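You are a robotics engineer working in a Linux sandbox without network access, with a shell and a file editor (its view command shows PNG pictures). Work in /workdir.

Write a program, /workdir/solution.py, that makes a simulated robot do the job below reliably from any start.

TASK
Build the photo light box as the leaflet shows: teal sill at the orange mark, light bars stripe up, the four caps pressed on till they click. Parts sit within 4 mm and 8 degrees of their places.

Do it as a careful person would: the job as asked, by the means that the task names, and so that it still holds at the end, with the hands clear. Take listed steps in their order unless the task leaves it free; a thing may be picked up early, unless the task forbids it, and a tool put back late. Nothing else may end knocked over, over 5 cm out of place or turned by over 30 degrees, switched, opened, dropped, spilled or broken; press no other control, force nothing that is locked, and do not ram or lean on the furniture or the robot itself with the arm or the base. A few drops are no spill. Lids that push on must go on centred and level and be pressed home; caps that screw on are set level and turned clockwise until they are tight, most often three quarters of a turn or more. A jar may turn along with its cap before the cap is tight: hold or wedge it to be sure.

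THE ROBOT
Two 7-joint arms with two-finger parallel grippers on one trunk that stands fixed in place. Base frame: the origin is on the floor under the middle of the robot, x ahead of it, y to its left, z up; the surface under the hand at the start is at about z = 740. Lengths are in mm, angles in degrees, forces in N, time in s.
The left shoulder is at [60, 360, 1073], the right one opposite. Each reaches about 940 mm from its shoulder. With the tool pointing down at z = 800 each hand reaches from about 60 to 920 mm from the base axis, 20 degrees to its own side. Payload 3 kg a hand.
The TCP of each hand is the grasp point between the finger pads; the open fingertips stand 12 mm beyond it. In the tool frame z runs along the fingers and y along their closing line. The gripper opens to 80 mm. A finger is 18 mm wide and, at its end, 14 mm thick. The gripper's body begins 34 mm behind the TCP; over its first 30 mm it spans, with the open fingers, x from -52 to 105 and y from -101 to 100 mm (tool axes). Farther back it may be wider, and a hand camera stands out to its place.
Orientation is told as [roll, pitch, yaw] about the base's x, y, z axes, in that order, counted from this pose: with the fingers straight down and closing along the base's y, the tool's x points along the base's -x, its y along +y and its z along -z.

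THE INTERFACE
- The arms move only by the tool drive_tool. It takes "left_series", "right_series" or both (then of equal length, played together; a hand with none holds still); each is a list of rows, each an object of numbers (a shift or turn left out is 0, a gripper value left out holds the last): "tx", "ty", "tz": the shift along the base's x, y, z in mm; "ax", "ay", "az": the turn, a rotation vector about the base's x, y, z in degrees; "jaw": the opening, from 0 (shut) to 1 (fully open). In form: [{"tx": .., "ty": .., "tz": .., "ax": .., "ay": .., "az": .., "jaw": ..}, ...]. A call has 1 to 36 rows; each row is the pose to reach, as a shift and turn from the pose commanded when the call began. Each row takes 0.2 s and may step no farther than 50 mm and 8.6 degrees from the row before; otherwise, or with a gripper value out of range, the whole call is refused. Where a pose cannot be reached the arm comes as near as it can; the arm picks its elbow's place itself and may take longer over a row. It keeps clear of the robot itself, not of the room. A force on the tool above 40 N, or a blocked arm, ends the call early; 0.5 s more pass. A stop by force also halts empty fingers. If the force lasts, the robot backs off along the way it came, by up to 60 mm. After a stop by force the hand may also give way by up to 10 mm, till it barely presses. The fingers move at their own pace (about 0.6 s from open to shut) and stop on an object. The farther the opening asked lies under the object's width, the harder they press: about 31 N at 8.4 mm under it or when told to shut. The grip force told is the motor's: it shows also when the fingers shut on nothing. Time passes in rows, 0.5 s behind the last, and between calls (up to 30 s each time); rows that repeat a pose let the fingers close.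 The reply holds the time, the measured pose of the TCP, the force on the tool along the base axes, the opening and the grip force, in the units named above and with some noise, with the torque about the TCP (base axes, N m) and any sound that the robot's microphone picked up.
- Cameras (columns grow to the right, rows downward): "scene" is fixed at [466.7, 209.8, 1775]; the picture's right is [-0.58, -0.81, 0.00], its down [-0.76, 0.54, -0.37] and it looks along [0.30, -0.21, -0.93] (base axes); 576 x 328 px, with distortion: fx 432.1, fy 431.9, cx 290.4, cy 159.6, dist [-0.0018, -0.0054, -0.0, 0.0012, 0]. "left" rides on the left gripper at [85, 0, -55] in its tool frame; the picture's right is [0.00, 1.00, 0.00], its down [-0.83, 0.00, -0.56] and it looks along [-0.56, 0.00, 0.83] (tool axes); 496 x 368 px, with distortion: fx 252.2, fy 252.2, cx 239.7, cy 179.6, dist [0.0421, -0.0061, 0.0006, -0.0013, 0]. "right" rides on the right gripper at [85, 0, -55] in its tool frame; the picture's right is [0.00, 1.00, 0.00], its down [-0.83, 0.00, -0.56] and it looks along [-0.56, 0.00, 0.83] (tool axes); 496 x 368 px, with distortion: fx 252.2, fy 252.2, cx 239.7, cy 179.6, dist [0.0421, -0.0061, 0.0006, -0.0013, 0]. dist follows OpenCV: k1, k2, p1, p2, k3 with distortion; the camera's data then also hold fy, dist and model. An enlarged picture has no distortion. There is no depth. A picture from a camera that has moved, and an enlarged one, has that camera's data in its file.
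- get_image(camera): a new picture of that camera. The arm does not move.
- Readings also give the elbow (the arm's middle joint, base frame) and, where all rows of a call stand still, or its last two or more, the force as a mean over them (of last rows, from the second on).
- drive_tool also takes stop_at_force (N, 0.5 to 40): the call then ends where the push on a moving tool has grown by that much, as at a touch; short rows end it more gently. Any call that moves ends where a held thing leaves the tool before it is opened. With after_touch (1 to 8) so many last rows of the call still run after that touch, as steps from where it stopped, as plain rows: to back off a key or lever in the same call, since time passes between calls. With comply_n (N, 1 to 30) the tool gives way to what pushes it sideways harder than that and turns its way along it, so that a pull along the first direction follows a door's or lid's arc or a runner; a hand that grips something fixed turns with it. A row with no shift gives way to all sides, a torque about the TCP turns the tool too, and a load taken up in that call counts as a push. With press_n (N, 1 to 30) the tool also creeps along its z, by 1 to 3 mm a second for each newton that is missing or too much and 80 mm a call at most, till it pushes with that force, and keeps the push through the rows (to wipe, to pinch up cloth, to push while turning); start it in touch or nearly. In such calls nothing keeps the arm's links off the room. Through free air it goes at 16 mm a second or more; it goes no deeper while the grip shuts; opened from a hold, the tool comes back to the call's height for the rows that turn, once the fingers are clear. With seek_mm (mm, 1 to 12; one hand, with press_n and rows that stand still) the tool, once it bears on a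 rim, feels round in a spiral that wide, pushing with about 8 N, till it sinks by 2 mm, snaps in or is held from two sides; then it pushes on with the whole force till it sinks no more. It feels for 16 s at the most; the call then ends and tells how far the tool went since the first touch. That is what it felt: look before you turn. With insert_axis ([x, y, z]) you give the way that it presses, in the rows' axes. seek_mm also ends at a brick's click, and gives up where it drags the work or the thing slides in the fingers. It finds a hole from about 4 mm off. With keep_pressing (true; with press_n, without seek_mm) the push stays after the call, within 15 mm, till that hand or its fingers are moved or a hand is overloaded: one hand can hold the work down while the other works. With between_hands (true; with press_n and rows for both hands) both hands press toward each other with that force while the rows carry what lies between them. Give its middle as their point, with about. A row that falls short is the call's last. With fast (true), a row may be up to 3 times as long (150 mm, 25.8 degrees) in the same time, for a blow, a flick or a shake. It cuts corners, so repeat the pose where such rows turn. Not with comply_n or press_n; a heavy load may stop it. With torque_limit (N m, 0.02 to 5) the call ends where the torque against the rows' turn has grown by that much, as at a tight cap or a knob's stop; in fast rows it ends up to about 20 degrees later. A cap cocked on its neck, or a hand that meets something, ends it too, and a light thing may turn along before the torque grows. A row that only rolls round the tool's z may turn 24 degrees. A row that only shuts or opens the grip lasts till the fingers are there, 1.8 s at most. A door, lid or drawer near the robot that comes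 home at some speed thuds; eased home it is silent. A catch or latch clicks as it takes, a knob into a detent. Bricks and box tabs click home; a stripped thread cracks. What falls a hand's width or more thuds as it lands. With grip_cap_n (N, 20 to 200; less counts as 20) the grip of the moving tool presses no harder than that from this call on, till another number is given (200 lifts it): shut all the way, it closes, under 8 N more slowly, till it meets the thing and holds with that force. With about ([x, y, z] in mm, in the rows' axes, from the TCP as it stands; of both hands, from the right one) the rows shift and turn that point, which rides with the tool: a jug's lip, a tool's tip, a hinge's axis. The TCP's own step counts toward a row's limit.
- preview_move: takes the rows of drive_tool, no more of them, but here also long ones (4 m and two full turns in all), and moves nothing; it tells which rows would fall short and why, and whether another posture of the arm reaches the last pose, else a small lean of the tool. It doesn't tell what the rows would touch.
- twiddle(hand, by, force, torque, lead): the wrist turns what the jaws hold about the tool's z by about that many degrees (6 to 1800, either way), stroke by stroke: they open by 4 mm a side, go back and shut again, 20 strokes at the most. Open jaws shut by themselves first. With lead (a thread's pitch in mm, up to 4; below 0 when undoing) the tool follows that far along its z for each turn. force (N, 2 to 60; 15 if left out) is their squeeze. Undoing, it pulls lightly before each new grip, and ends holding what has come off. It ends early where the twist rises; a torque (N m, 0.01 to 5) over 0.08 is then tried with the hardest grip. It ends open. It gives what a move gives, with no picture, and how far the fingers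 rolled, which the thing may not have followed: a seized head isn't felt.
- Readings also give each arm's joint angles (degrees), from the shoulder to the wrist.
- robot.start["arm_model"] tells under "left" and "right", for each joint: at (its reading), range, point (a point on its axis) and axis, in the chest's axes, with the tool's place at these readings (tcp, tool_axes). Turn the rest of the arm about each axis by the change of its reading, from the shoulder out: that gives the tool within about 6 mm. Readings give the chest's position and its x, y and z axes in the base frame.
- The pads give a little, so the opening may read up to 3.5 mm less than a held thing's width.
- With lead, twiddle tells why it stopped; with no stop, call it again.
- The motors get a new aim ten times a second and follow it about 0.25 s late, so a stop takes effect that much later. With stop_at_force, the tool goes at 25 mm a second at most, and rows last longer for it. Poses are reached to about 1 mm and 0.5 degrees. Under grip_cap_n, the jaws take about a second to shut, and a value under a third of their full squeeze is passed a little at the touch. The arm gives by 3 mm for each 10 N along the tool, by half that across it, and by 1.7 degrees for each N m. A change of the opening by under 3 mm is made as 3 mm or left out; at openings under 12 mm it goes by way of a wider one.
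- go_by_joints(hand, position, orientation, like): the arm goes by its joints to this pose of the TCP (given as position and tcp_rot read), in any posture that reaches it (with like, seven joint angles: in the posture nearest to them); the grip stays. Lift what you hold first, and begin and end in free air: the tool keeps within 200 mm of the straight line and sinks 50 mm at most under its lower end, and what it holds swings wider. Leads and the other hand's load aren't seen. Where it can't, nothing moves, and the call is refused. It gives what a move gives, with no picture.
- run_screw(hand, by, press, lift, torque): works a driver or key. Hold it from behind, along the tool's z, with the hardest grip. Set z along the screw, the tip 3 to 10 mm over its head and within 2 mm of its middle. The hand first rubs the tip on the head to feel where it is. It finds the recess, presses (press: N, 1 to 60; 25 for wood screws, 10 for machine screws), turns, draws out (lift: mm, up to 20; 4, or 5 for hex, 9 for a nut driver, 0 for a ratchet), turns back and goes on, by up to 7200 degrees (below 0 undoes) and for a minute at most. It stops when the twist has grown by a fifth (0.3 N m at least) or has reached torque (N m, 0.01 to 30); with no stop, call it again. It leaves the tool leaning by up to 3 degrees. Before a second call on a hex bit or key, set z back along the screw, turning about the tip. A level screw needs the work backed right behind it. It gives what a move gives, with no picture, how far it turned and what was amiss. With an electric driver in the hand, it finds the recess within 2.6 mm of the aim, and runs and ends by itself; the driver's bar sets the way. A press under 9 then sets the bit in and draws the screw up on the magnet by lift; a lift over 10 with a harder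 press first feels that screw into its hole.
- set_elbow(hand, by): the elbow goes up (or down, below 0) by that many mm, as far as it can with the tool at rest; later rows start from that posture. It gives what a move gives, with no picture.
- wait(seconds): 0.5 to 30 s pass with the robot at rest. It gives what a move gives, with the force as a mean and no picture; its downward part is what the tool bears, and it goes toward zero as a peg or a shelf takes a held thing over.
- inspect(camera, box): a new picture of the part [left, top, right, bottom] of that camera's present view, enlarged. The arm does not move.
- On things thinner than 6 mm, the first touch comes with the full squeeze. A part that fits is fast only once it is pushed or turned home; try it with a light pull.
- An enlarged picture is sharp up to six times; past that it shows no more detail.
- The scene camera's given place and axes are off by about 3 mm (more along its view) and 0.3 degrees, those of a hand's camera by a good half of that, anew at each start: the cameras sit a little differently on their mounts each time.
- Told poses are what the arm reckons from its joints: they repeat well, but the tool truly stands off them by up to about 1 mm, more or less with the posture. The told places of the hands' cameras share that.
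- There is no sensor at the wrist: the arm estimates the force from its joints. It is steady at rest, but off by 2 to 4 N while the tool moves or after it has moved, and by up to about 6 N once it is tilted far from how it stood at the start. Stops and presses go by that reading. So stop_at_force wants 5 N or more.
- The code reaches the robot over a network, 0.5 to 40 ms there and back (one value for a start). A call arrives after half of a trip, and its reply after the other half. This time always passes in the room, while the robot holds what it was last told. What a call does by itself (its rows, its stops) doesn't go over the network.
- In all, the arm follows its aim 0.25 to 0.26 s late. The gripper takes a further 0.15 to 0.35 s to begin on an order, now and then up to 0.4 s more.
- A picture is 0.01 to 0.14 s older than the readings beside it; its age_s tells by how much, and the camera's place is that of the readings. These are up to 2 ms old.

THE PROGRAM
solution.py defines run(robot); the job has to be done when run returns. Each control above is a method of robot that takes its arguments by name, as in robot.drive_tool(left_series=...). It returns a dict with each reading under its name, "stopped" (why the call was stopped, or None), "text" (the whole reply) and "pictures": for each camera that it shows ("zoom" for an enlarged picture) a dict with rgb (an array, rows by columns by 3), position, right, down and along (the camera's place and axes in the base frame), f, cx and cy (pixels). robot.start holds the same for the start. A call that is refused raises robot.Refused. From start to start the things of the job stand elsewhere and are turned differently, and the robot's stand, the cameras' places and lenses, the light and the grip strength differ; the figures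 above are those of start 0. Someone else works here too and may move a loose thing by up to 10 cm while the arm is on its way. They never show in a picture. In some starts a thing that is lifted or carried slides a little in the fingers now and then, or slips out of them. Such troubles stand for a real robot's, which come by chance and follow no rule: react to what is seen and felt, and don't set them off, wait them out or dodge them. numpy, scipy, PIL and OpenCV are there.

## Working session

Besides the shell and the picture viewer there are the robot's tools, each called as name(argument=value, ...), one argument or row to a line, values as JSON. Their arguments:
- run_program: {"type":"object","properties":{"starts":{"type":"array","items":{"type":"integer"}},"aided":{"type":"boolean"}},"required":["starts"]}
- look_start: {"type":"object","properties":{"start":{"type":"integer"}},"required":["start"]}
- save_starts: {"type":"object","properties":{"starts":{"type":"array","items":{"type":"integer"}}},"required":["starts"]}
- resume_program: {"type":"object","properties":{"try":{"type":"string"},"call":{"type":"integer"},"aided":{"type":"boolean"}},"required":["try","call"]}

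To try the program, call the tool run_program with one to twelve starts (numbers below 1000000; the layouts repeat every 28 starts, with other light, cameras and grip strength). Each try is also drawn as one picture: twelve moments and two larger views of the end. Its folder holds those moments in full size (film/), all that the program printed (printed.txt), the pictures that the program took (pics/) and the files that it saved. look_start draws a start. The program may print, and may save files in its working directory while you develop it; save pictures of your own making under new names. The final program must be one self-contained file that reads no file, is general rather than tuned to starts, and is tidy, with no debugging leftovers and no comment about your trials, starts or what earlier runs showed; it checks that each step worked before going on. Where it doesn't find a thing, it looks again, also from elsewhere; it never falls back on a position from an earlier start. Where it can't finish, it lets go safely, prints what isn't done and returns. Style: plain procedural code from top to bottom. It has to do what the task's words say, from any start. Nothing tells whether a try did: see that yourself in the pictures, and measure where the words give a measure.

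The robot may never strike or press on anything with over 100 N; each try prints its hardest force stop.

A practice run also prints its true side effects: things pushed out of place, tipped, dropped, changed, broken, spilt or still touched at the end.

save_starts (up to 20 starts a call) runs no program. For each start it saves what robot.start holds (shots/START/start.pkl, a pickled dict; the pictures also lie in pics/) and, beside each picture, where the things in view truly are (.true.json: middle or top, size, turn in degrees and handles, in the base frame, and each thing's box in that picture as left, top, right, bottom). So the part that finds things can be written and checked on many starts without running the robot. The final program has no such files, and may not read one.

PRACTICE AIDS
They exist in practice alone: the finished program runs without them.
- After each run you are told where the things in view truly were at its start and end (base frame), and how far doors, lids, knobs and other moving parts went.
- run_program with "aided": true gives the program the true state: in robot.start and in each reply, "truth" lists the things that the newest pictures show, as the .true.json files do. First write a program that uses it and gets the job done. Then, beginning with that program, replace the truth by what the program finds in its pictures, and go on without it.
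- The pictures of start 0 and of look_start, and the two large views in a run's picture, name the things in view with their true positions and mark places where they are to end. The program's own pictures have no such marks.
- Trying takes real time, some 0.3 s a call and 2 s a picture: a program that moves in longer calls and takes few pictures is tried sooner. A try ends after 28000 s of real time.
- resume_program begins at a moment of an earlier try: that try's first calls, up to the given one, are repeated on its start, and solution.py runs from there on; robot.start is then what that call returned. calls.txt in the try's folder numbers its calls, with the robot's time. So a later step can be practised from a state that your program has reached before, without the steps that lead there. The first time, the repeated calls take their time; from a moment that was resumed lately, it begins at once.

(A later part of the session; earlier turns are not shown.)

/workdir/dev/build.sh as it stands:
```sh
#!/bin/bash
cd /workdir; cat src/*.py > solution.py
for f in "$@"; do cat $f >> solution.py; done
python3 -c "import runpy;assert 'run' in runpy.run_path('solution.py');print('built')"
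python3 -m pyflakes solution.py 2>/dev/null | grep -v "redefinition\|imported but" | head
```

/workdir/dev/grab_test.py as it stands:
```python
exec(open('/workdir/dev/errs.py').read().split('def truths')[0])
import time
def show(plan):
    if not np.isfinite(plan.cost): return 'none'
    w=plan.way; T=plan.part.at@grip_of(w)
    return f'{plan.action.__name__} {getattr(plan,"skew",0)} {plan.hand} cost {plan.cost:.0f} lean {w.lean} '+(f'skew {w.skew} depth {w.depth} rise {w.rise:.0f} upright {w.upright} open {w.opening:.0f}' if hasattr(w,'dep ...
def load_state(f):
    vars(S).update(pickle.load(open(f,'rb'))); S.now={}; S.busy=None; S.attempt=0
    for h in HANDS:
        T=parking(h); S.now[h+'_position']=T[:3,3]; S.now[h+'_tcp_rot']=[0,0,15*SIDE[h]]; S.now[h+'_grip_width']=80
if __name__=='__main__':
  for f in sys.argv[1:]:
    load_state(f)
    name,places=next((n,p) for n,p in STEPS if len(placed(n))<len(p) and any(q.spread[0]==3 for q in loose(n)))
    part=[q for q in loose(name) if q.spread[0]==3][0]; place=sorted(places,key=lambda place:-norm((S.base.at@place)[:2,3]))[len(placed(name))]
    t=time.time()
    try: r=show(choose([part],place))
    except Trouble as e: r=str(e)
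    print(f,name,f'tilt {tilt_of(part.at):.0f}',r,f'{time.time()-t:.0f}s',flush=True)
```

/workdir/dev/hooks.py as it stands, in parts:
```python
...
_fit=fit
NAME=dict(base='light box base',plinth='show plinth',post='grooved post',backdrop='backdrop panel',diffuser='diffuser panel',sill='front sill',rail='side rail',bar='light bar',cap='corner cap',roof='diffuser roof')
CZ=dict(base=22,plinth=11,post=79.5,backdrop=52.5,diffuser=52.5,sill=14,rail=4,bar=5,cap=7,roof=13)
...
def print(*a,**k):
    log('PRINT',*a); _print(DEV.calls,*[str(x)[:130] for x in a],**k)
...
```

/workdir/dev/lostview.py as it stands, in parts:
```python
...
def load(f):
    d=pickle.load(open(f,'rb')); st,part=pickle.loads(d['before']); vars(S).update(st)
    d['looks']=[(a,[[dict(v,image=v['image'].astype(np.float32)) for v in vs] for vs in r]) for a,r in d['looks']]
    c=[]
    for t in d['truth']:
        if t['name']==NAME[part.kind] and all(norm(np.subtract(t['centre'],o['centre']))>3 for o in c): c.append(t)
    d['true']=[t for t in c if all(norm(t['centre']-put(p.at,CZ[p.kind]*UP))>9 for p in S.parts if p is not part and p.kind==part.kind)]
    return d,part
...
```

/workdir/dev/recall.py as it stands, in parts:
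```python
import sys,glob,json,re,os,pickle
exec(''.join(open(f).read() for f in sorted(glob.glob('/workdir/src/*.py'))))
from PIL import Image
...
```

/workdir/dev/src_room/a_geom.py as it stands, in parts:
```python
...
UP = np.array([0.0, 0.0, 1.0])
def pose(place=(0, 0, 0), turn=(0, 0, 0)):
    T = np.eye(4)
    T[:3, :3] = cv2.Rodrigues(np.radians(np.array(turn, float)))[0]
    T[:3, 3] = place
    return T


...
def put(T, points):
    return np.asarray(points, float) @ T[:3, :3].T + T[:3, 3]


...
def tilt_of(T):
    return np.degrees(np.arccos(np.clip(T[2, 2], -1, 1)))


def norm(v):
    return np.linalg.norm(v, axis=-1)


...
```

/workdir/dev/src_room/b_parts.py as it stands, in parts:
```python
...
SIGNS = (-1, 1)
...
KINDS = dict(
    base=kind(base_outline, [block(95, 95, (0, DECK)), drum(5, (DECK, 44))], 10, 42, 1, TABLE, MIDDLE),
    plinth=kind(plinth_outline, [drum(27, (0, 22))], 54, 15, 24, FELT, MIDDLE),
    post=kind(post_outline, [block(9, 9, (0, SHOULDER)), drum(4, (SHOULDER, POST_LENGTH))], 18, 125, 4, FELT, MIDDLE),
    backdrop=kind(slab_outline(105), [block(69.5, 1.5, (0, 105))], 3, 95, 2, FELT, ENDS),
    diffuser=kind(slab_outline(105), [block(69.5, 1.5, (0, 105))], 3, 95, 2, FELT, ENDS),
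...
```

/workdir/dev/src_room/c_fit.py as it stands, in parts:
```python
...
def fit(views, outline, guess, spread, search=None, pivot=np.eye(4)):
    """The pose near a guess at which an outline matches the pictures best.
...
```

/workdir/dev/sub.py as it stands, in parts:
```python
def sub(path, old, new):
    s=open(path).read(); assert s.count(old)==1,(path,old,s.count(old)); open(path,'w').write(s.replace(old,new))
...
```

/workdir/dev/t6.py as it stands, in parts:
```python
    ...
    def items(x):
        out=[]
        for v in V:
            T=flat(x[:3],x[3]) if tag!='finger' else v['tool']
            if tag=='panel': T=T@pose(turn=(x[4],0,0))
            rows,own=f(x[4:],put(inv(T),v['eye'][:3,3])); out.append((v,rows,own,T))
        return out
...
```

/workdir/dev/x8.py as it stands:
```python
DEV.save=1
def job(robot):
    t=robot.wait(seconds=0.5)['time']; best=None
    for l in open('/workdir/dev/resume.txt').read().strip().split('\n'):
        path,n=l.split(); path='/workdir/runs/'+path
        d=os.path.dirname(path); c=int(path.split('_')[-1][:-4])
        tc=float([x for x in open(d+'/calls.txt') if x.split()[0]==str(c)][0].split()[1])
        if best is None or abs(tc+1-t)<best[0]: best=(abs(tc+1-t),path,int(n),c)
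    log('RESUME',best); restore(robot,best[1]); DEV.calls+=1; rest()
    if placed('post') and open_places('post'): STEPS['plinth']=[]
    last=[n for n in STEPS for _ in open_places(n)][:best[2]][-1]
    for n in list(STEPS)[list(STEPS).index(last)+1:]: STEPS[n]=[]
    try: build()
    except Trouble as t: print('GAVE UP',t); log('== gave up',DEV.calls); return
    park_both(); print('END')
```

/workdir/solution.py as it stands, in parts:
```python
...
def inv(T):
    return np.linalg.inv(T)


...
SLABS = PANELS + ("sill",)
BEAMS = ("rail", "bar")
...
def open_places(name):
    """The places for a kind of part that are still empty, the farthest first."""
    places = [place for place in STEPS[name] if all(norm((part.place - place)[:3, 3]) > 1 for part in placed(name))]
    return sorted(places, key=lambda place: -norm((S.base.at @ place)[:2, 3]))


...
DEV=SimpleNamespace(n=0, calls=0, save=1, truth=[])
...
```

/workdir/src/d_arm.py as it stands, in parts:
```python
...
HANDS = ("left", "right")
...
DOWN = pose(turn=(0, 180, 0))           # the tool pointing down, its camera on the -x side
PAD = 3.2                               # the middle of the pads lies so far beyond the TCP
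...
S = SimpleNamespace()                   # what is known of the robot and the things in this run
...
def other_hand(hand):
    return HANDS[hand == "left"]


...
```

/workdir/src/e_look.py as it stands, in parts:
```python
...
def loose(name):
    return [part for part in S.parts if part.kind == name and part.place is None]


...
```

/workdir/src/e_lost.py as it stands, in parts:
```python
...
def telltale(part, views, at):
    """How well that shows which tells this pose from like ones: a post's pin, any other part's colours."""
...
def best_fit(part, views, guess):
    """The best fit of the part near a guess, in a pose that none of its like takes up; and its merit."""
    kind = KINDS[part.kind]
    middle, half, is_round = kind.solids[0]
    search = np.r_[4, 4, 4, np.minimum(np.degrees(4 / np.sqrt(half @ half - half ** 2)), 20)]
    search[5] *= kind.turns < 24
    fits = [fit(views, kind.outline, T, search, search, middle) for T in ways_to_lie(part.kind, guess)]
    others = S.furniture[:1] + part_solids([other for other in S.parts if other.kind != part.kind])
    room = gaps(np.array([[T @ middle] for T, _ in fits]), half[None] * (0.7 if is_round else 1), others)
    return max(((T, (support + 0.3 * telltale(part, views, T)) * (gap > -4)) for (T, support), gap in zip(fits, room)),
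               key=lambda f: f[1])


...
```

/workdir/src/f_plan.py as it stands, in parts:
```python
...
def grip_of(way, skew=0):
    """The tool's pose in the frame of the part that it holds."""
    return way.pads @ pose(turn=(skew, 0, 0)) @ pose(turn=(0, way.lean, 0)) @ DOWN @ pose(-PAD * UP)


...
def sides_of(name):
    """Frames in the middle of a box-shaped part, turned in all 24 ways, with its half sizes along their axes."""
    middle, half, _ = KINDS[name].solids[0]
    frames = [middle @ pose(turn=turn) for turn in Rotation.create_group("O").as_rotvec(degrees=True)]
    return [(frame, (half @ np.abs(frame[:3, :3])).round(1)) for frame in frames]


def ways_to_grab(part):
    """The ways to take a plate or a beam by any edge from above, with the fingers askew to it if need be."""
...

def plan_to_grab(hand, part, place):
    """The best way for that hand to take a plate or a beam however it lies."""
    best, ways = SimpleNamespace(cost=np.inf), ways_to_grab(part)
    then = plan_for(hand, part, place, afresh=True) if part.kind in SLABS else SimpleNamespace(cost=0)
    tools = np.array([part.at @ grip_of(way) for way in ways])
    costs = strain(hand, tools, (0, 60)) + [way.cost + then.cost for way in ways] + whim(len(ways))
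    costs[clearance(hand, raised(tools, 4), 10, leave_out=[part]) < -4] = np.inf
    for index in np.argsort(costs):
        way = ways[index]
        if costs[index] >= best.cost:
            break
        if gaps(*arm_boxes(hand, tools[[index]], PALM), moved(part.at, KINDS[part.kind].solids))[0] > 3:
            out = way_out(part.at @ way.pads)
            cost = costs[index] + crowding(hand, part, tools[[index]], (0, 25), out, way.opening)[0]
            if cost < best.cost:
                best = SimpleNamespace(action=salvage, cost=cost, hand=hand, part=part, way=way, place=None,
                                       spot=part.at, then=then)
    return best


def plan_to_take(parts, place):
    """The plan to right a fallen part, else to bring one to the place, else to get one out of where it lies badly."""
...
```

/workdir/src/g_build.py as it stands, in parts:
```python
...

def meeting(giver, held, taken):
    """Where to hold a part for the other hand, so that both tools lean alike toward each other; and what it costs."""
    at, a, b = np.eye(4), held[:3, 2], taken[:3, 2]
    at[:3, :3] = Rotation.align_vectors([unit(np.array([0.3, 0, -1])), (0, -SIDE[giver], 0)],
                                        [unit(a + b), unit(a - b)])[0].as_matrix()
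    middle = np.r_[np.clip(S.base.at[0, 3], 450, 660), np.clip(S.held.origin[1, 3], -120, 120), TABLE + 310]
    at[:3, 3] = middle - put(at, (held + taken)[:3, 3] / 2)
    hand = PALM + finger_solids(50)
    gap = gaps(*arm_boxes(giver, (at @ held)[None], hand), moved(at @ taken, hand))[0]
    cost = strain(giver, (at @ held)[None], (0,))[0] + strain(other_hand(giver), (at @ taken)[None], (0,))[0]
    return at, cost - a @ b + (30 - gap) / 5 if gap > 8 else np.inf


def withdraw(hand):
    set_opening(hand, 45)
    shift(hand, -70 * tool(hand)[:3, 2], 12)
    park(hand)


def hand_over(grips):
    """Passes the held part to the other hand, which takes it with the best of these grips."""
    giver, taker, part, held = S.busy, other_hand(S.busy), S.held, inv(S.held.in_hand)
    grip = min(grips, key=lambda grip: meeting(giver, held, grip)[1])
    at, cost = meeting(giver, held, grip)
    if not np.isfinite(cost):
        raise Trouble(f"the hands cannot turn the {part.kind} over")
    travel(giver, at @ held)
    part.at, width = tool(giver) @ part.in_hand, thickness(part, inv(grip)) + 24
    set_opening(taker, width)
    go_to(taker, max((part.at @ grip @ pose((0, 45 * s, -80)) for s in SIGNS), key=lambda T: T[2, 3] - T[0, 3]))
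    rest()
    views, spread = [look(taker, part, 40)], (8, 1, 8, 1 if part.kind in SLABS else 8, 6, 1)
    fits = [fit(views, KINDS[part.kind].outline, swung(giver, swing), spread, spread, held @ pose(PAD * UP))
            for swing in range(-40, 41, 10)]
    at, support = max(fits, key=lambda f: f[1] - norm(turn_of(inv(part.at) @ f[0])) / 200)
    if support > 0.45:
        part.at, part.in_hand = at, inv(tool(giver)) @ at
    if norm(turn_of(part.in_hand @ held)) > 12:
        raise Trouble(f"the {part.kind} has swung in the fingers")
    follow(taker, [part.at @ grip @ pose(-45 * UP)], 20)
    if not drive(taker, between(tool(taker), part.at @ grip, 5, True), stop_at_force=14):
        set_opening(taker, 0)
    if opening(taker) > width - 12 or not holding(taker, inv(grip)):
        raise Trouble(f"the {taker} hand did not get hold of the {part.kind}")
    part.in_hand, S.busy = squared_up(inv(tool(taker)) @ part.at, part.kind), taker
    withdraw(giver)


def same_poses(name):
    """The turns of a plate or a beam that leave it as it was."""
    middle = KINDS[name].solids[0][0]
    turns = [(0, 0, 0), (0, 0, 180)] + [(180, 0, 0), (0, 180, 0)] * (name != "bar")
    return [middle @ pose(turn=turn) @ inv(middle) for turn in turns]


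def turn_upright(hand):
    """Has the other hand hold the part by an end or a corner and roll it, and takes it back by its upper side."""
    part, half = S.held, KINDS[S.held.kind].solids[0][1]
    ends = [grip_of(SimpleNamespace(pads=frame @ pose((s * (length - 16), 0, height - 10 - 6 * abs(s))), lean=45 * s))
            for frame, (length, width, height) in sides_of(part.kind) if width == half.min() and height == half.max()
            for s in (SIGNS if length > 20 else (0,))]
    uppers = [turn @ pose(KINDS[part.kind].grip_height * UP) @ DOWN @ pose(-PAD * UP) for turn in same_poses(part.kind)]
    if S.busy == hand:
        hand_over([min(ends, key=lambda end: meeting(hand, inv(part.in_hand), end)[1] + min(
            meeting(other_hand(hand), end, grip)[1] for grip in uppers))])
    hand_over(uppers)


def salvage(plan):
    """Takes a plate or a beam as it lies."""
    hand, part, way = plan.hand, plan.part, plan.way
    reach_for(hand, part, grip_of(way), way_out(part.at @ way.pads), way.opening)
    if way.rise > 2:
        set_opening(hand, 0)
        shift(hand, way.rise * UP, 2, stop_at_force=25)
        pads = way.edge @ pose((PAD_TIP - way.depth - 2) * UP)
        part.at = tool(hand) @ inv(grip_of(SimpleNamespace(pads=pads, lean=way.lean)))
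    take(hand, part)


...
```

```bash
cd /workdir && ls runs/073_start302/film runs/073_start302/pics | tail -20; grep -n "^98[0-9]\|^99[0-9]" runs/073_start302/truth.txt | sed 's/light box base.*light bar//' | cut -c1-400; grep "^98[5-9]" runs/073_start302/joints.txt | cut -c1-200; grep "^98[5-9]" runs/073_start302/calls.txt | cut -c1-200
```

```text
977_zoom.json
977_zoom.png
978_zoom.json
978_zoom.png
979_zoom.json
979_zoom.png
983_zoom.json
983_zoom.png
984_zoom.json
984_zoom.png
985_zoom.json
985_zoom.png
989_zoom.json
989_zoom.png
990_zoom.json
990_zoom.png
991_zoom.json
991_zoom.png
996_zoom.json
996_zoom.png
276:982 fit284 tNone held None:  [728.0, 7.0, 891.0] -86.0 0; diffuser roof [729.0, -331.0, 761.0] -87.0 0; corner cap [583.0, -77.0, 903.0] -63.0 0
277:985 fit286 tNone held cap:  [728.0, 7.0, 891.0] -86.0 0; diffuser roof [729.0, -331.0, 761.0] -87.0 0; corner cap [583.0, -77.0, 903.0] -63.0 0
278:998 fit289 tNone held None:  [728.0, 7.0, 891.0] -86.0 0; diffuser roof [729.0, -331.0, 761.0] -87.0 0; corner cap [583.0, -77.0, 903.0] -63.0 0
987 drive_tool [607.9, 1.9, 970.0] [-0.1, 10.1, 55.5] [7.1, 34.6, 34.6, 88.9, -22.9, 73.1, -8.3] [0.6, 0.7, 2.7] 23.8
988 drive_tool [608.1, 2.3, 970.5] [-0.1, 10.1, 55.5] [7.1, 34.7, 34.6, 88.8, -22.9, 73.2, -8.4] [0.5, 1.4, 2.9] 0.0
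989 wait [608.1, 2.3, 970.5] [-0.1, 10.1, 55.5] [7.1, 34.7, 34.6, 88.8, -22.9, 73.2, -8.4] [0.5, 1.5, 3.0] 0.0
985 1308.0 s inspect
986 1308.5 s preview_move
987 1313.1 s drive_tool
988 1314.4 s drive_tool
989 1316.4 s wait
```

View /workdir/runs/073_start302/film.png

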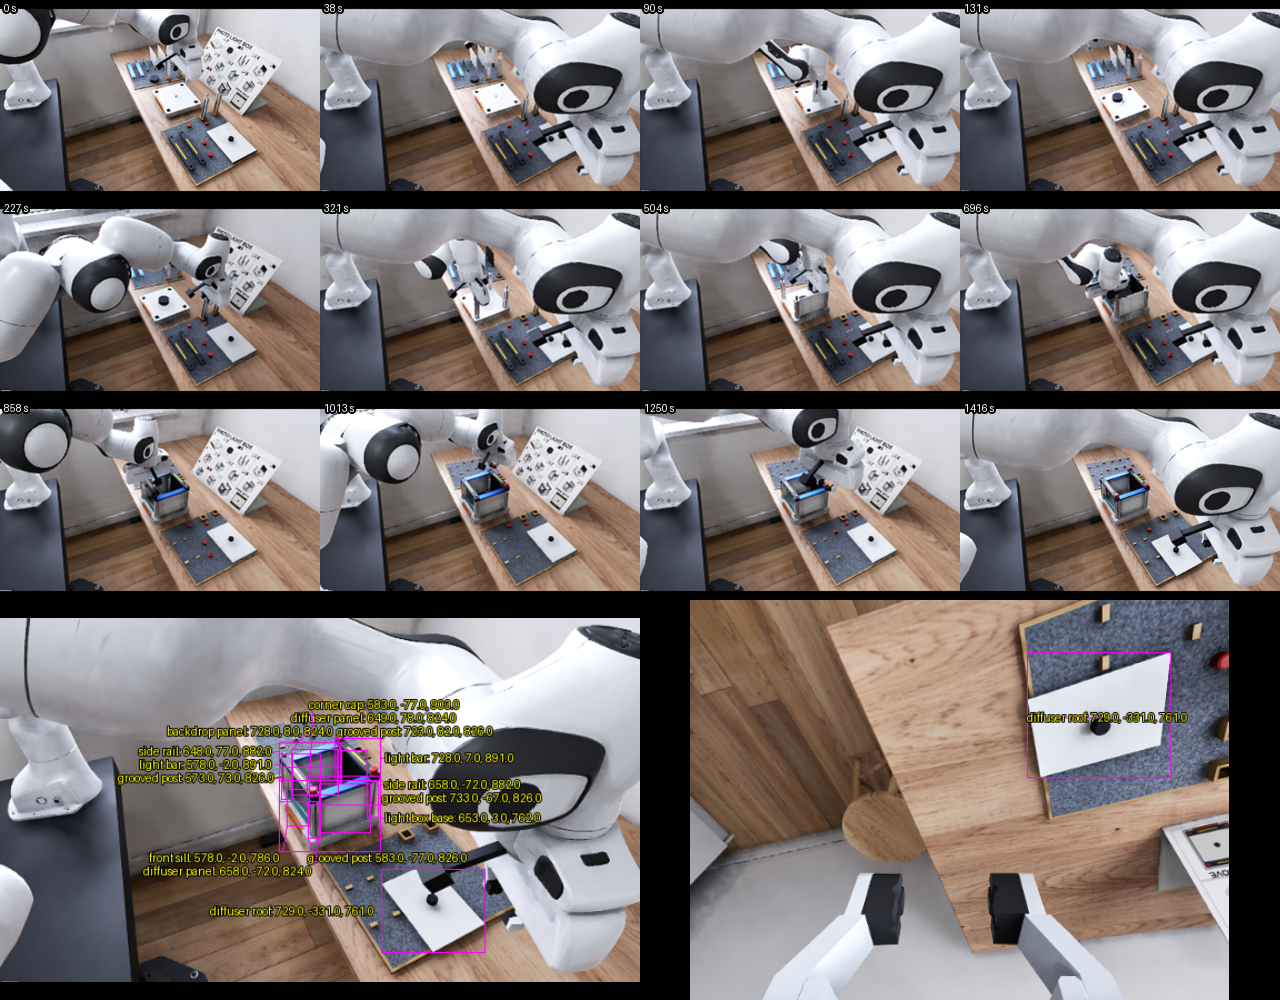

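```bash
cd /workdir && dev/build.sh && cat > dev/ho.py <<'E'
exec(open('/workdir/dev/grab_test.py').read().split("if __name__")[0])
load_state(sys.argv[1])
part=loose('sill')[0]; S.held=part
half=KINDS['sill'].solids[0][1]
ends = [grip_of(SimpleNamespace(pads=frame @ pose((s * (length - 16), 0, height - 10 - 6 * abs(s))), lean=45 * s))
        for frame, (length, width, height) in sides_of(part.kind) if width == half.min() and height == half.max()
        for s in (SIGNS if length > 20 else (0,))]
uppers = [turn @ pose(KINDS[part.kind].grip_height * UP) @ DOWN @ pose(-PAD * UP) for turn in same_poses(part.kind)]
print(len(ends),S.base.at[:3,3],part.origin[:3,3])
for hand in HANDS:
  print(hand,[[round(meeting(other_hand(hand),e,g)[1],1) for g in uppers] for e in ends])
  for w in ways_to_grab(part):
    if w.skew==-5 and w.depth==3 and not w.upright:
        held=grip_of(w); t=time.time()
        print(hand,w.lean,w.edge[:3,3].round(),w.edge[:3,0].round(),[round(meeting(hand,held,e)[1],1) for e in ends],round(time.time()-t,3))
E
python3 dev/ho.py runs/073_start301/state_564.pkl | cut -c1-200 | head -90
```

```text
built
4 [ 644.7 -114.8  740.1] [580.2  46.4 749.7]
left [[np.float64(0.4), np.float64(4.2), np.float64(0.5), np.float64(4.3)], [np.float64(4.3), np.float64(0.5), np.float64(4.2), np.float64(0.4)], [np.float64(0.5), np.float64(4.3), np.float64(0.4), np
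left 0 [-56.   2.  14.] [1. 0. 0.] [np.float64(0.3), inf, np.float64(inf), inf] 0.006
left 0 [-37.   2.  14.] [1. 0. 0.] [np.float64(0.3), inf, np.float64(inf), inf] 0.003
left 0 [-19.   2.  14.] [1. 0. 0.] [np.float64(3.1), inf, np.float64(inf), inf] 0.003
left 0 [ 0.  2. 14.] [1. 0. 0.] [np.float64(3.4), inf, np.float64(inf), inf] 0.003
left 0 [18.  2. 14.] [1. 0. 0.] [inf, inf, inf, inf] 0.003
left 0 [37.  2. 14.] [1. 0. 0.] [inf, np.float64(3.4), inf, np.float64(4.7)] 0.003
left 0 [56.  2. 14.] [1. 0. 0.] [inf, np.float64(2.3), inf, np.float64(3.6)] 0.003
left -20 [-56.   2.  14.] [1. 0. 0.] [np.float64(0.7), inf, np.float64(inf), inf] 0.003
left -20 [-37.   2.  14.] [1. 0. 0.] [np.float64(0.7), inf, np.float64(inf), inf] 0.003
left -20 [-19.   2.  14.] [1. 0. 0.] [np.float64(0.7), inf, np.float64(inf), inf] 0.003
left -20 [ 0.  2. 14.] [1. 0. 0.] [np.float64(0.7), inf, np.float64(inf), inf] 0.003
left -20 [18.  2. 14.] [1. 0. 0.] [np.float64(2.0), inf, np.float64(inf), inf] 0.003
left -20 [37.  2. 14.] [1. 0. 0.] [np.float64(4.5), inf, np.float64(inf), inf] 0.003
left -20 [56.  2. 14.] [1. 0. 0.] [inf, inf, inf, inf] 0.003
left 20 [-56.   2.  14.] [1. 0. 0.] [np.float64(1.8), inf, np.float64(2.4), inf] 0.003
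left 20 [-37.   2.  14.] [1. 0. 0.] [np.float64(2.5), inf, np.float64(3.2), inf] 0.003
left 20 [-19.   2.  14.] [1. 0. 0.] [inf, inf, inf, inf] 0.003
left 20 [ 0.  2. 14.] [1. 0. 0.] [inf, np.float64(2.8), inf, np.float64(inf)] 0.003
left 20 [18.  2. 14.] [1. 0. 0.] [inf, np.float64(0.5), inf, np.float64(inf)] 0.003
left 20 [37.  2. 14.] [1. 0. 0.] [inf, np.float64(0.5), inf, np.float64(inf)] 0.003
left 20 [56.  2. 14.] [1. 0. 0.] [inf, np.float64(0.5), inf, np.float64(inf)] 0.003
left -40 [-56.   2.  14.] [1. 0. 0.] [np.float64(1.0), inf, np.float64(inf), inf] 0.005
left -40 [-37.   2.  14.] [1. 0. 0.] [np.float64(1.0), inf, np.float64(inf), inf] 0.004
left -40 [-19.   2.  14.] [1. 0. 0.] [np.float64(1.0), inf, np.float64(inf), inf] 0.004
left -40 [ 0.  2. 14.] [1. 0. 0.] [np.float64(1.0), inf, np.float64(inf), inf] 0.004
left -40 [18.  2. 14.] [1. 0. 0.] [np.float64(2.0), inf, np.float64(inf), inf] 0.004
left -40 [37.  2. 14.] [1. 0. 0.] [np.float64(4.3), inf, np.float64(inf), inf] 0.003
left -40 [56.  2. 14.] [1. 0. 0.] [np.float64(5.2), inf, np.float64(inf), inf] 0.003
left 40 [-56.   2.  14.] [1. 0. 0.] [inf, inf, inf, inf] 0.003
left 40 [-37.   2.  14.] [1. 0. 0.] [inf, np.float64(4.1), inf, np.float64(inf)] 0.003
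left 40 [-19.   2.  14.] [1. 0. 0.] [inf, np.float64(1.7), inf, np.float64(inf)] 0.003
left 40 [ 0.  2. 14.] [1. 0. 0.] [inf, np.float64(0.8), inf, np.float64(inf)] 0.003
left 40 [18.  2. 14.] [1. 0. 0.] [inf, np.float64(0.8), inf, np.float64(inf)] 0.003
left 40 [37.  2. 14.] [1. 0. 0.] [inf, np.float64(0.8), inf, np.float64(inf)] 0.003
left 40 [56.  2. 14.] [1. 0. 0.] [inf, np.float64(0.8), inf, np.float64(inf)] 0.003
left 0 [56.  1. 14.] [-1.  0. -0.] [inf, np.float64(0.3), inf, np.float64(inf)] 0.003
left 0 [37.  1. 14.] [-1.  0. -0.] [inf, np.float64(0.3), inf, np.float64(inf)] 0.003
left 0 [19.  1. 14.] [-1.  0. -0.] [inf, np.float64(3.1), inf, np.float64(inf)] 0.003
left 0 [ 0.  2. 14.] [-1.  0. -0.] [inf, np.float64(3.4), inf, np.float64(inf)] 0.003
left 0 [-18.   2.  14.] [-1.  0. -0.] [inf, inf, inf, inf] 0.003
left 0 [-37.   2.  14.] [-1.  0. -0.] [np.float64(3.4), inf, np.float64(4.7), inf] 0.003
left 0 [-56.   2.  14.] [-1.  0. -0.] [np.float64(2.3), inf, np.float64(3.6), inf] 0.003
left -20 [56.  1. 14.] [-1.  0. -0.] [inf, np.float64(0.7), inf, np.float64(inf)] 0.003
left -20 [37.  1. 14.] [-1.  0. -0.] [inf, np.float64(0.7), inf, np.float64(inf)] 0.003
left -20 [19.  1. 14.] [-1.  0. -0.] [inf, np.float64(0.7), inf, np.float64(inf)] 0.003
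left -20 [ 0.  2. 14.] [-1.  0. -0.] [inf, np.float64(0.7), inf, np.float64(inf)] 0.003
left -20 [-18.   2.  14.] [-1.  0. -0.] [inf, np.float64(2.0), inf, np.float64(inf)] 0.003
left -20 [-37.   2.  14.] [-1.  0. -0.] [inf, np.float64(4.5), inf, np.float64(inf)] 0.003
left -20 [-56.   2.  14.] [-1.  0. -0.] [inf, inf, inf, inf] 0.003
left 20 [56.  1. 14.] [-1.  0. -0.] [inf, np.float64(1.8), inf, np.float64(2.4)] 0.003
left 20 [37.  1. 14.] [-1.  0. -0.] [inf, np.float64(2.5), inf, np.float64(3.2)] 0.003
left 20 [19.  1. 14.] [-1.  0. -0.] [inf, inf, inf, inf] 0.003
left 20 [ 0.  2. 14.] [-1.  0. -0.] [np.float64(2.8), inf, np.float64(inf), inf] 0.003
left 20 [-18.   2.  14.] [-1.  0. -0.] [np.float64(0.5), inf, np.float64(inf), inf] 0.003
left 20 [-37.   2.  14.] [-1.  0. -0.] [np.float64(0.5), inf, np.float64(inf), inf] 0.003
left 20 [-56.   2.  14.] [-1.  0. -0.] [np.float64(0.5), inf, np.float64(inf), inf] 0.003
left -40 [56.  1. 14.] [-1.  0. -0.] [inf, np.float64(1.0), inf, np.float64(inf)] 0.003
left -40 [37.  1. 14.] [-1.  0. -0.] [inf, np.float64(1.0), inf, np.float64(inf)] 0.003
left -40 [19.  1. 14.] [-1.  0. -0.] [inf, np.float64(1.0), inf, np.float64(inf)] 0.003
left -40 [ 0.  2. 14.] [-1.  0. -0.] [inf, np.float64(1.0), inf, np.float64(inf)] 0.003
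left -40 [-18.   2.  14.] [-1.  0. -0.] [inf, np.float64(2.0), inf, np.float64(inf)] 0.003
left -40 [-37.   2.  14.] [-1.  0. -0.] [inf, np.float64(4.3), inf, np.float64(inf)] 0.003
left -40 [-56.   2.  14.] [-1.  0. -0.] [inf, np.float64(5.2), inf, np.float64(inf)] 0.003
left 40 [56.  1. 14.] [-1.  0. -0.] [inf, inf, inf, inf] 0.003
left 40 [37.  1. 14.] [-1.  0. -0.] [np.float64(4.1), inf, np.float64(inf), inf] 0.003
left 40 [19.  1. 14.] [-1.  0. -0.] [np.float64(1.7), inf, np.float64(inf), inf] 0.003
left 40 [ 0.  2. 14.] [-1.  0. -0.] [np.float64(0.8), inf, np.float64(inf), inf] 0.003
left 40 [-18.   2.  14.] [-1.  0. -0.] [np.float64(0.8), inf, np.float64(inf), inf] 0.003
left 40 [-37.   2.  14.] [-1.  0. -0.] [np.float64(0.8), inf, np.float64(inf), inf] 0.003
left 40 [-56.   2.  14.] [-1.  0. -0.] [np.float64(0.8), inf, np.float64(inf), inf] 0.003
right [[np.float64(0.4), np.float64(4.2), np.float64(0.5), np.float64(4.4)], [np.float64(4.4), np.float64(0.5), np.float64(4.2), np.float64(0.4)], [np.float64(0.5), np.float64(4.4), np.float64(0.4), n
right 0 [-56.   2.  14.] [1. 0. 0.] [np.float64(inf), inf, np.float64(0.3), inf] 0.004
right 0 [-37.   2.  14.] [1. 0. 0.] [np.float64(inf), inf, np.float64(0.3), inf] 0.003
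right 0 [-19.   2.  14.] [1. 0. 0.] [np.float64(inf), inf, np.float64(3.0), inf] 0.003
right 0 [ 0.  2. 14.] [1. 0. 0.] [np.float64(inf), inf, np.float64(3.4), inf] 0.003
right 0 [18.  2. 14.] [1. 0. 0.] [inf, inf, inf, inf] 0.003
right 0 [37.  2. 14.] [1. 0. 0.] [inf, np.float64(inf), inf, np.float64(3.4)] 0.003
right 0 [56.  2. 14.] [1. 0. 0.] [inf, np.float64(inf), inf, np.float64(2.3)] 0.003
right -20 [-56.   2.  14.] [1. 0. 0.] [np.float64(inf), inf, np.float64(0.7), inf] 0.003
right -20 [-37.   2.  14.] [1. 0. 0.] [np.float64(inf), inf, np.float64(0.7), inf] 0.003
right -20 [-19.   2.  14.] [1. 0. 0.] [np.float64(inf), inf, np.float64(0.7), inf] 0.003
right -20 [ 0.  2. 14.] [1. 0. 0.] [np.float64(inf), inf, np.float64(0.7), inf] 0.003
right -20 [18.  2. 14.] [1. 0. 0.] [np.float64(inf), inf, np.float64(2.0), inf] 0.003
right -20 [37.  2. 14.] [1. 0. 0.] [np.float64(inf), inf, np.float64(4.5), inf] 0.003
right -20 [56.  2. 14.] [1. 0. 0.] [inf, inf, inf, inf] 0.003
right 20 [-56.   2.  14.] [1. 0. 0.] [np.float64(0.5), inf, np.float64(-0.1), inf] 0.003
right 20 [-37.   2.  14.] [1. 0. 0.] [np.float64(2.9), inf, np.float64(2.2), inf] 0.003
right 20 [-19.   2.  14.] [1. 0. 0.] [inf, inf, inf, inf] 0.003
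```

```bash
cd /workdir && cat > dev/lt5.py <<'E'
exec(open('/workdir/dev/grab_test.py').read().split("if __name__")[0])
NAME=dict(plinth='show plinth',cap='corner cap')
for f in sys.argv[1:]:
    d=pickle.load(open(f,'rb')); st,part=pickle.loads(d['before']); vars(S).update(st); part.lost=True
    for p in S.parts:
        if p.kind==part.kind and norm((p.at-part.at)[:3,3])<1e-6: part=p; p.lost=True
    T=d['found']
    if T is None: print(f,'notfound'); continue
    m=put(T,KINDS[part.kind].solids[0][0][:3,3])
    tr=[u for u in d['truth'] if u['name']==NAME[part.kind]]
    err=min([norm(u['centre']-m) for u in tr],default=-1)
    best=None
    for a,vs in d['looks'][1::2]:
        for pts,views in zip(a[1],vs):
            dist=norm(pts.mean(0)-m)
            if best is None or dist<best[0]: best=(dist,views)
    views=[dict({k:x for k,x in v.items() if k not in('cap','plinth','walnut')},image=v['image'].astype(np.float32)) for v in best[1]]
    s=fit(views,KINDS[part.kind].outline,T,np.full(6,0.3))[1]
    print(f[5:],f'err {err:.0f} sup {s:.2f} tell {telltale(part,views,T):.2f} tilt {tilt_of(T):.0f}',flush=True)
E
ls runs/0[67]*/lost_*_cap.pkl runs/0[67]*/lost_*_plinth.pkl | wc -l; ls runs/0[67]*/lost_*_cap.pkl runs/0[67]*/lost_*_plinth.pkl | xargs -P 4 -n 8 python3 dev/lt5.py 2>&1 | sort -k7 -n | awk '{print}' | head -70; nproc
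```

```text
136
071_start2002/lost_244_plinth.pkl err -1 sup 0.43 tell -0.18 tilt 120
073_start302/lost_991_cap.pkl err 186 sup 0.80 tell -0.01 tilt 90
066_start1014/lost_1294_cap.pkl err 488 sup 0.61 tell -0.00 tilt 49
073_start302/lost_1021_cap.pkl err 196 sup 0.60 tell -0.00 tilt 71
runs/071_start2002/lost_1091_plinth.pkl notfound
runs/071_start2002/lost_118_plinth.pkl notfound
runs/071_start2002/lost_1210_plinth.pkl notfound
runs/071_start2002/lost_1329_plinth.pkl notfound
runs/071_start2002/lost_377_plinth.pkl notfound
runs/071_start2002/lost_495_plinth.pkl notfound
runs/071_start2002/lost_614_plinth.pkl notfound
runs/071_start2002/lost_733_plinth.pkl notfound
runs/071_start2002/lost_852_plinth.pkl notfound
runs/071_start2002/lost_971_plinth.pkl notfound
072_start2002/lost_120_plinth.pkl err 1 sup 0.64 tell 0.04 tilt 89
073_start300/lost_961_cap.pkl err 1 sup 0.67 tell 0.22 tilt 179
072_start2002/lost_174_plinth.pkl err 1 sup 0.78 tell 0.38 tilt 0
067_start1014/lost_845_cap.pkl err 1 sup 0.47 tell 0.39 tilt 91
068_start1014/lost_753_cap.pkl err 1 sup 0.38 tell 0.39 tilt 90
067_start1014/lost_753_cap.pkl err 2 sup 0.48 tell 0.42 tilt 89
066_start1014/lost_758_cap.pkl err 1 sup 0.49 tell 0.43 tilt 90
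070_start1014/lost_725_cap.pkl err 1 sup 0.45 tell 0.44 tilt 89
073_start303/lost_848_cap.pkl err 272 sup 0.71 tell 0.44 tilt 0
071_start2004/lost_682_cap.pkl err -1 sup 0.54 tell 0.45 tilt 87
067_start1014/lost_801_cap.pkl err 1 sup 0.53 tell 0.46 tilt 90
070_start1014/lost_822_cap.pkl err 1 sup 0.51 tell 0.46 tilt 91
073_start303/lost_117_plinth.pkl err 1 sup 0.74 tell 0.46 tilt 0
066_start1014/lost_901_cap.pkl err 1 sup 0.54 tell 0.47 tilt 91
070_start1014/lost_774_cap.pkl err 1 sup 0.54 tell 0.47 tilt 91
073_start302/lost_114_plinth.pkl err 1 sup 0.59 tell 0.47 tilt 0
066_start1014/lost_2583_cap.pkl err 1 sup 0.60 tell 0.48 tilt 1
066_start1014/lost_3778_cap.pkl err 1 sup 0.60 tell 0.48 tilt 1
070_start1014/lost_874_cap.pkl err 1 sup 0.46 tell 0.48 tilt 92
070_start1014/lost_923_cap.pkl err 1 sup 0.56 tell 0.48 tilt 90
070_start1014/lost_972_cap.pkl err 1 sup 0.57 tell 0.48 tilt 90
071_start2004/lost_779_cap.pkl err -1 sup 0.75 tell 0.48 tilt 1
066_start1014/lost_1002_cap.pkl err 1 sup 0.54 tell 0.49 tilt 1
066_start1014/lost_1150_cap.pkl err 1 sup 0.53 tell 0.49 tilt 1
066_start1014/lost_1202_cap.pkl err 1 sup 0.53 tell 0.49 tilt 1
066_start1014/lost_1434_cap.pkl err 1 sup 0.50 tell 0.49 tilt 2
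066_start1014/lost_1484_cap.pkl err 1 sup 0.55 tell 0.49 tilt 1
066_start1014/lost_1532_cap.pkl err 0 sup 0.61 tell 0.49 tilt 1
066_start1014/lost_1631_cap.pkl err 1 sup 0.56 tell 0.49 tilt 1
066_start1014/lost_1729_cap.pkl err 1 sup 0.53 tell 0.49 tilt 1
066_start1014/lost_1830_cap.pkl err 1 sup 0.62 tell 0.49 tilt 1
066_start1014/lost_1981_cap.pkl err 1 sup 0.56 tell 0.49 tilt 1
066_start1014/lost_2030_cap.pkl err 0 sup 0.64 tell 0.49 tilt 1
066_start1014/lost_2232_cap.pkl err 2 sup 0.51 tell 0.49 tilt 1
066_start1014/lost_2283_cap.pkl err 1 sup 0.51 tell 0.49 tilt 1
066_start1014/lost_2331_cap.pkl err 1 sup 0.58 tell 0.49 tilt 1
066_start1014/lost_2382_cap.pkl err 1 sup 0.51 tell 0.49 tilt 1
066_start1014/lost_2430_cap.pkl err 1 sup 0.55 tell 0.49 tilt 1
066_start1014/lost_2481_cap.pkl err 1 sup 0.58 tell 0.49 tilt 1
066_start1014/lost_2683_cap.pkl err 1 sup 0.58 tell 0.49 tilt 1
066_start1014/lost_2735_cap.pkl err 1 sup 0.53 tell 0.49 tilt 1
066_start1014/lost_2783_cap.pkl err 0 sup 0.62 tell 0.49 tilt 1
066_start1014/lost_2836_cap.pkl err 1 sup 0.56 tell 0.49 tilt 1
066_start1014/lost_2935_cap.pkl err 1 sup 0.59 tell 0.49 tilt 1
066_start1014/lost_2985_cap.pkl err 0 sup 0.51 tell 0.49 tilt 1
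066_start1014/lost_3038_cap.pkl err 1 sup 0.52 tell 0.49 tilt 1
066_start1014/lost_3086_cap.pkl err 1 sup 0.51 tell 0.49 tilt 1
066_start1014/lost_3232_cap.pkl err 0 sup 0.54 tell 0.49 tilt 1
066_start1014/lost_3328_cap.pkl err 0 sup 0.50 tell 0.49 tilt 2
066_start1014/lost_3378_cap.pkl err 1 sup 0.52 tell 0.49 tilt 1
066_start1014/lost_3577_cap.pkl err 1 sup 0.56 tell 0.49 tilt 1
066_start1014/lost_3677_cap.pkl err 1 sup 0.57 tell 0.49 tilt 1
066_start1014/lost_4072_cap.pkl err 1 sup 0.49 tell 0.49 tilt 1
066_start1014/lost_4123_cap.pkl err 1 sup 0.54 tell 0.49 tilt 1
066_start1014/lost_4269_cap.pkl err 1 sup 0.58 tell 0.49 tilt 1
070_start1014/lost_1025_cap.pkl err 2 sup 0.49 tell 0.49 tilt 1
2
```

```bash
cd /workdir && cat dev/sub.py && cp -r src dev/src_bak13 && cat > /tmp/ed.py <<'E'
exec(open('/workdir/dev/sub.py').read())
import re
def rd(f): return open('/workdir/src/'+f).read()
def wr(f,s): open('/workdir/src/'+f,'w').write(s)
def rep(f,a,b):
    s=rd(f); assert s.count(a)==1,(f,a,s.count(a)); wr(f,s.replace(a,b))
rep('e_lost.py','''    return max(((T, (support + 0.3 * telltale(part, views, T)) * (gap > -4)) for (T, support), gap in zip(fits, room)),
               key=lambda f: f[1])
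''','''    signs = np.array([telltale(part, views, T) for T, _ in fits])
    merits = ([support for _, support in fits] + 0.3 * signs) * (room > -4)
    merits *= (signs > 0.08) | (part.kind != "cap")          # a cap's few edges would fit almost anywhere
    return fits[merits.argmax()][0], merits.max()
''')
g=rd('g_build.py')
meeting=g[g.index('def meeting('):g.index('def withdraw(')]
same=g[g.index('def same_poses('):g.index('def turn_upright(')]
turn=g[g.index('def turn_upright('):g.index('def salvage(')]
g=g.replace(meeting,'').replace(same,'').replace(turn,'''def turn_upright(hand):
    """Has the other hand hold the part by an end or a corner and roll it, and takes it back by its upper side."""
    part = S.held
    if S.busy == hand:
        hand_over([end_grip(hand, part, inv(part.in_hand))[1]])
    hand_over(upper_grips(part.kind))


''')
g=g.replace('meeting(giver, held, grip)','meeting(giver, part, held, grip)')
wr('g_build.py',g)
meeting=meeting.replace('def meeting(giver, held, taken)','def meeting(giver, part, held, taken)').replace('S.held.origin','part.origin')
rep('f_plan.py','def plan_to_grab(',same+meeting+'''def upper_grips(name):
    return [turn @ pose(KINDS[name].grip_height * UP) @ DOWN @ pose(-PAD * UP) for turn in same_poses(name)]


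def end_grip(hand, part, held):
    """The least cost of lending a part to the other hand and taking it back upright, and that hand's grip."""
    half = KINDS[part.kind].solids[0][1]
    ends = [grip_of(SimpleNamespace(pads=frame @ pose((s * (length - 16), 0, height - 10 - 6 * abs(s))), lean=45 * s))
            for frame, (length, width, height) in sides_of(part.kind) if width == half.min() and height == half.max()
            for s in (SIGNS if length > 20 else (0,))]
    costs = [meeting(hand, part, held, end)[1] + min(
        meeting(other_hand(hand), part, end, grip)[1] for grip in upper_grips(part.kind)) for end in ends]
    return min(costs), ends[np.argmin(costs)]


def plan_to_grab(''')
rep('f_plan.py','''            if cost < best.cost:
                best = SimpleNamespace(action=salvage''','''            if cost < best.cost and (way.upright or np.isfinite(end_grip(hand, part, grip_of(way))[0])):
                best = SimpleNamespace(action=salvage''')
E
python3 /tmp/ed.py && dev/build.sh && awk 'length>120' solution.py; cat > dev/ho2.py <<'E'
exec(open('/workdir/dev/grab_test.py').read().split("if __name__")[0])
for f in sys.argv[1:]:
    load_state(f)
    part=[q for q in S.parts if q.kind in SLABS+BEAMS and q.place is None and q.spread[0]==3 and tilt_of(q.at)>20]
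    if not part: continue
    part=part[0]; t=time.time()
    p=plan_to_take([part],open_places(part.kind)[0]); print(f,part.kind,p and show(p),p and hasattr(p.way,'edge') and p.way.edge[:3,3].round(),f'{time.time()-t:.0f}s',flush=True)
E
python3 dev/ho2.py runs/073_start301/state_564.pkl
```

```text
def sub(path, old, new):
    s=open(path).read(); assert s.count(old)==1,(path,old,s.count(old)); open(path,'w').write(s.replace(old,new))
def cut(path, start, end, new):
    s=open(path).read(); a=s.index(start); b=s.index(end,a) if end else len(s); open(path,'w').write(s[:a]+new+s[b:])
built
runs/073_start301/state_564.pkl sill salvage 0 right cost 53 lean -20 skew 5 depth 3 rise -0 upright False open 40 tooltilt 21 [18.  2. 14.] 3s
```

```bash
cd /workdir && echo "073_start301/state_564.pkl 1" > dev/resume.txt && dev/build.sh dev/hooks.py dev/x8.py && grep "^56[3-5] " runs/073_start301/calls.txt
```

```text
built
563 783.9 s inspect
564 783.9 s inspect
565 805.0 s drive_tool
```

resume_program(
  try="073_start301",
  call=564,
  aided=true,
)

```text
start 301: the program ran to its end; ended at 944 s after 95 calls; force stops 0; side effects: none; picture: runs/074_start301/film.png
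truly, at the start (base frame, mm): light box base middle [720.0, -133.0, 762.0], turned 1.0 degrees; show plinth middle [724.0, 30.0, 759.0], turned -126.0 degrees; grooved post middle [855.0, 34.0, 827.0], turned -87.0 degrees; grooved post middle [855.0, -298.0, 827.0], turned -90.0 degrees; grooved post middle [785.0, 30.0, 827.0], turned -87.0 degrees; grooved post middle [785.0, -298.0, 827.0], turned -90.0 degrees; backdrop panel middle [848.0, 201.0, 800.0], turned -87.0 degrees; diffuser panel middle [793.0, 198.0, 800.0], turned -87.0 degrees; diffuser panel middle [738.0, 195.0, 800.0], turned -87.0 degrees; front sill middle [686.0, 192.0, 762.0], turned -87.0 degrees; side rail middle [639.0, 168.0, 760.0], turned -87.0 degrees; light bar middle [647.0, -410.0, 761.0], turned -90.0 degrees; side rail middle [587.0, 165.0, 760.0], turned -87.0 degrees; light bar middle [595.0, -410.0, 761.0], turned -90.0 degrees; diffuser roof middle [812.0, -455.0, 761.0], turned -90.0 degrees; corner cap middle [702.0, -310.0, 755.0], turned -90.0 degrees
truly, at the end (base frame, mm): light box base middle [645.0, -115.0, 762.0], turned 2.0 degrees; show plinth middle [645.0, -115.0, 783.0], turned -154.0 degrees; grooved post middle [568.0, -43.0, 825.0], turned -88.0 degrees; grooved post middle [718.0, -38.0, 825.0], turned -89.0 degrees; grooved post middle [572.0, -193.0, 825.0], turned -178.0 degrees; grooved post middle [722.0, -188.0, 825.0], turned -88.0 degrees; backdrop panel middle [643.0, -40.0, 824.0], turned 1.0 degrees; diffuser panel middle [721.0, -113.0, 824.0], turned -88.0 degrees; diffuser panel middle [570.0, -118.0, 824.0], turned -88.0 degrees; front sill middle [647.0, -191.0, 786.0], turned 2.0 degrees; side rail middle [658.0, 171.0, 752.0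], turned -87.0 degrees; light bar middle [647.0, -410.0, 761.0], turned -90.0 degrees; side rail middle [585.0, 166.0, 760.0], turned -88.0 degrees; light bar middle [595.0, -410.0, 761.0], turned -90.0 degrees; diffuser roof middle [812.0, -455.0, 761.0], turned -90.0 degrees; corner cap middle [702.0, -310.0, 755.0], turned -90.0 degrees
659 END
```

```bash
cd /workdir && cp -r src dev/src_bak14 && dev/build.sh && wc -l solution.py && awk 'length>120' solution.py; python3 - <<'E'
import ast,re
s=open('/workdir/solution.py').read(); t=ast.parse(s)
names=[n.name for n in t.body if isinstance(n,(ast.FunctionDef,ast.ClassDef))]+[x.id for n in t.body if isinstance(n,ast.Assign) for tt in n.targets for x in ast.walk(tt) if isinstance(x,ast.Name)]
print('unused',[n for n in names if len(re.findall(r'\b'+n+r'\b',s))<2], 'dups',[n for n in set(names) if names.count(n)>1])
print(re.findall(r'.*(?:open\(|pickle|truth|DEV|time\.sleep).*',s))
E
grep -n "#" solution.py | cut -c1-170
```

```text
built
2304 solution.py
unused [] dups []
[]
19:# ---------------------------------------------------------------- poses and solids
20:# A pose is a 4 x 4 matrix. A solid is (pose of its middle, half sizes, whether it is round).
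131:# ---------------------------------------------------------------- the kit
132:# Each part has its origin in the middle of its underside, z up and x along its length. An outline gives,
133:# for an eye in that frame, rows of (edge point, edge direction) and the solids that may hide them.
137:DECK = 32.0             # the top of the base
138:PITCH = 75.0            # from the middle of the base to a socket, along each side
139:SHOULDER = 131.7        # the length of a post without its pin
270:# The two trays, each named for the parts in its first two rests. x runs from the first rest to the back.
287:# The leaflet's steps: each kind of part and its places. The base's x runs from the orange mark to the back.
298:LATEST = dict(plinth="backdrop", backdrop="rail", diffuser="rail")     # the step before which such a part has to be in
301:# ---------------------------------------------------------------- fitting edges to pictures
442:# ---------------------------------------------------------------- the arms
446:DOWN = pose(turn=(0, 180, 0))           # the tool pointing down, its camera on the -x side
447:PAD = 3.2                               # the middle of the pads lies so far beyond the TCP
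448:PAD_TIP = 8.8                           # and the fingertips so far beyond that
449:STRETCH_LIMIT = 712.0                   # from shoulder to wrist
450:TWIST_LIMIT = 158.0                     # the last joint, from the middle of its range
456:S = SimpleNamespace()                   # what is known of the robot and the things in this run
741:# ---------------------------------------------------------------- looking
743:MOUNT = pose((85, 0, -55), (0, -33.82, 0)) @ spun(90)       # a hand's camera in the tool frame
842:# ---------------------------------------------------------------- finding the things
880:# The patch of colour that gives a part away: its height on the part and the ranges of its length and width.
884:TILTS = dict(plinth=15, roof=3)         # how such a part leans where it lies over a tray's edge
1018:    for edge, s in zip((rims[:, 1].min(), rims[:, 1].max()), SIGNS):       # what stands beside the trays is unknown
1086:# ---------------------------------------------------------------- finding a part again, however it lies
1091:# Parts that are known by a patch on one face: the patch's colour and its shape.
1253:    merits *= (signs > 0.08) | (part.kind != "cap")          # a cap's few edges would fit almost anywhere
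1300:# ---------------------------------------------------------------- choosing a hand and a grip
1302:# How far above its place a part first meets something.
1305:DOUBTFUL = 200                          # the cost of a grip that is tried only where nothing else helps
1306:TIPPED = ("plinth", "post", "cap")      # these can be tipped up between the fingers when they have fallen over
1307:ELBOW_ROOM = 280                        # how near to a fallen post a standing one may be in the way of an arm
1677:# ---------------------------------------------------------------- measuring a part from close by
1769:# ---------------------------------------------------------------- taking a part and letting go of it
1894:# ---------------------------------------------------------------- getting a fallen plate or beam back
1966:# ---------------------------------------------------------------- the base
2028:# ---------------------------------------------------------------- putting a part in its place
2168:# ---------------------------------------------------------------- the job
```

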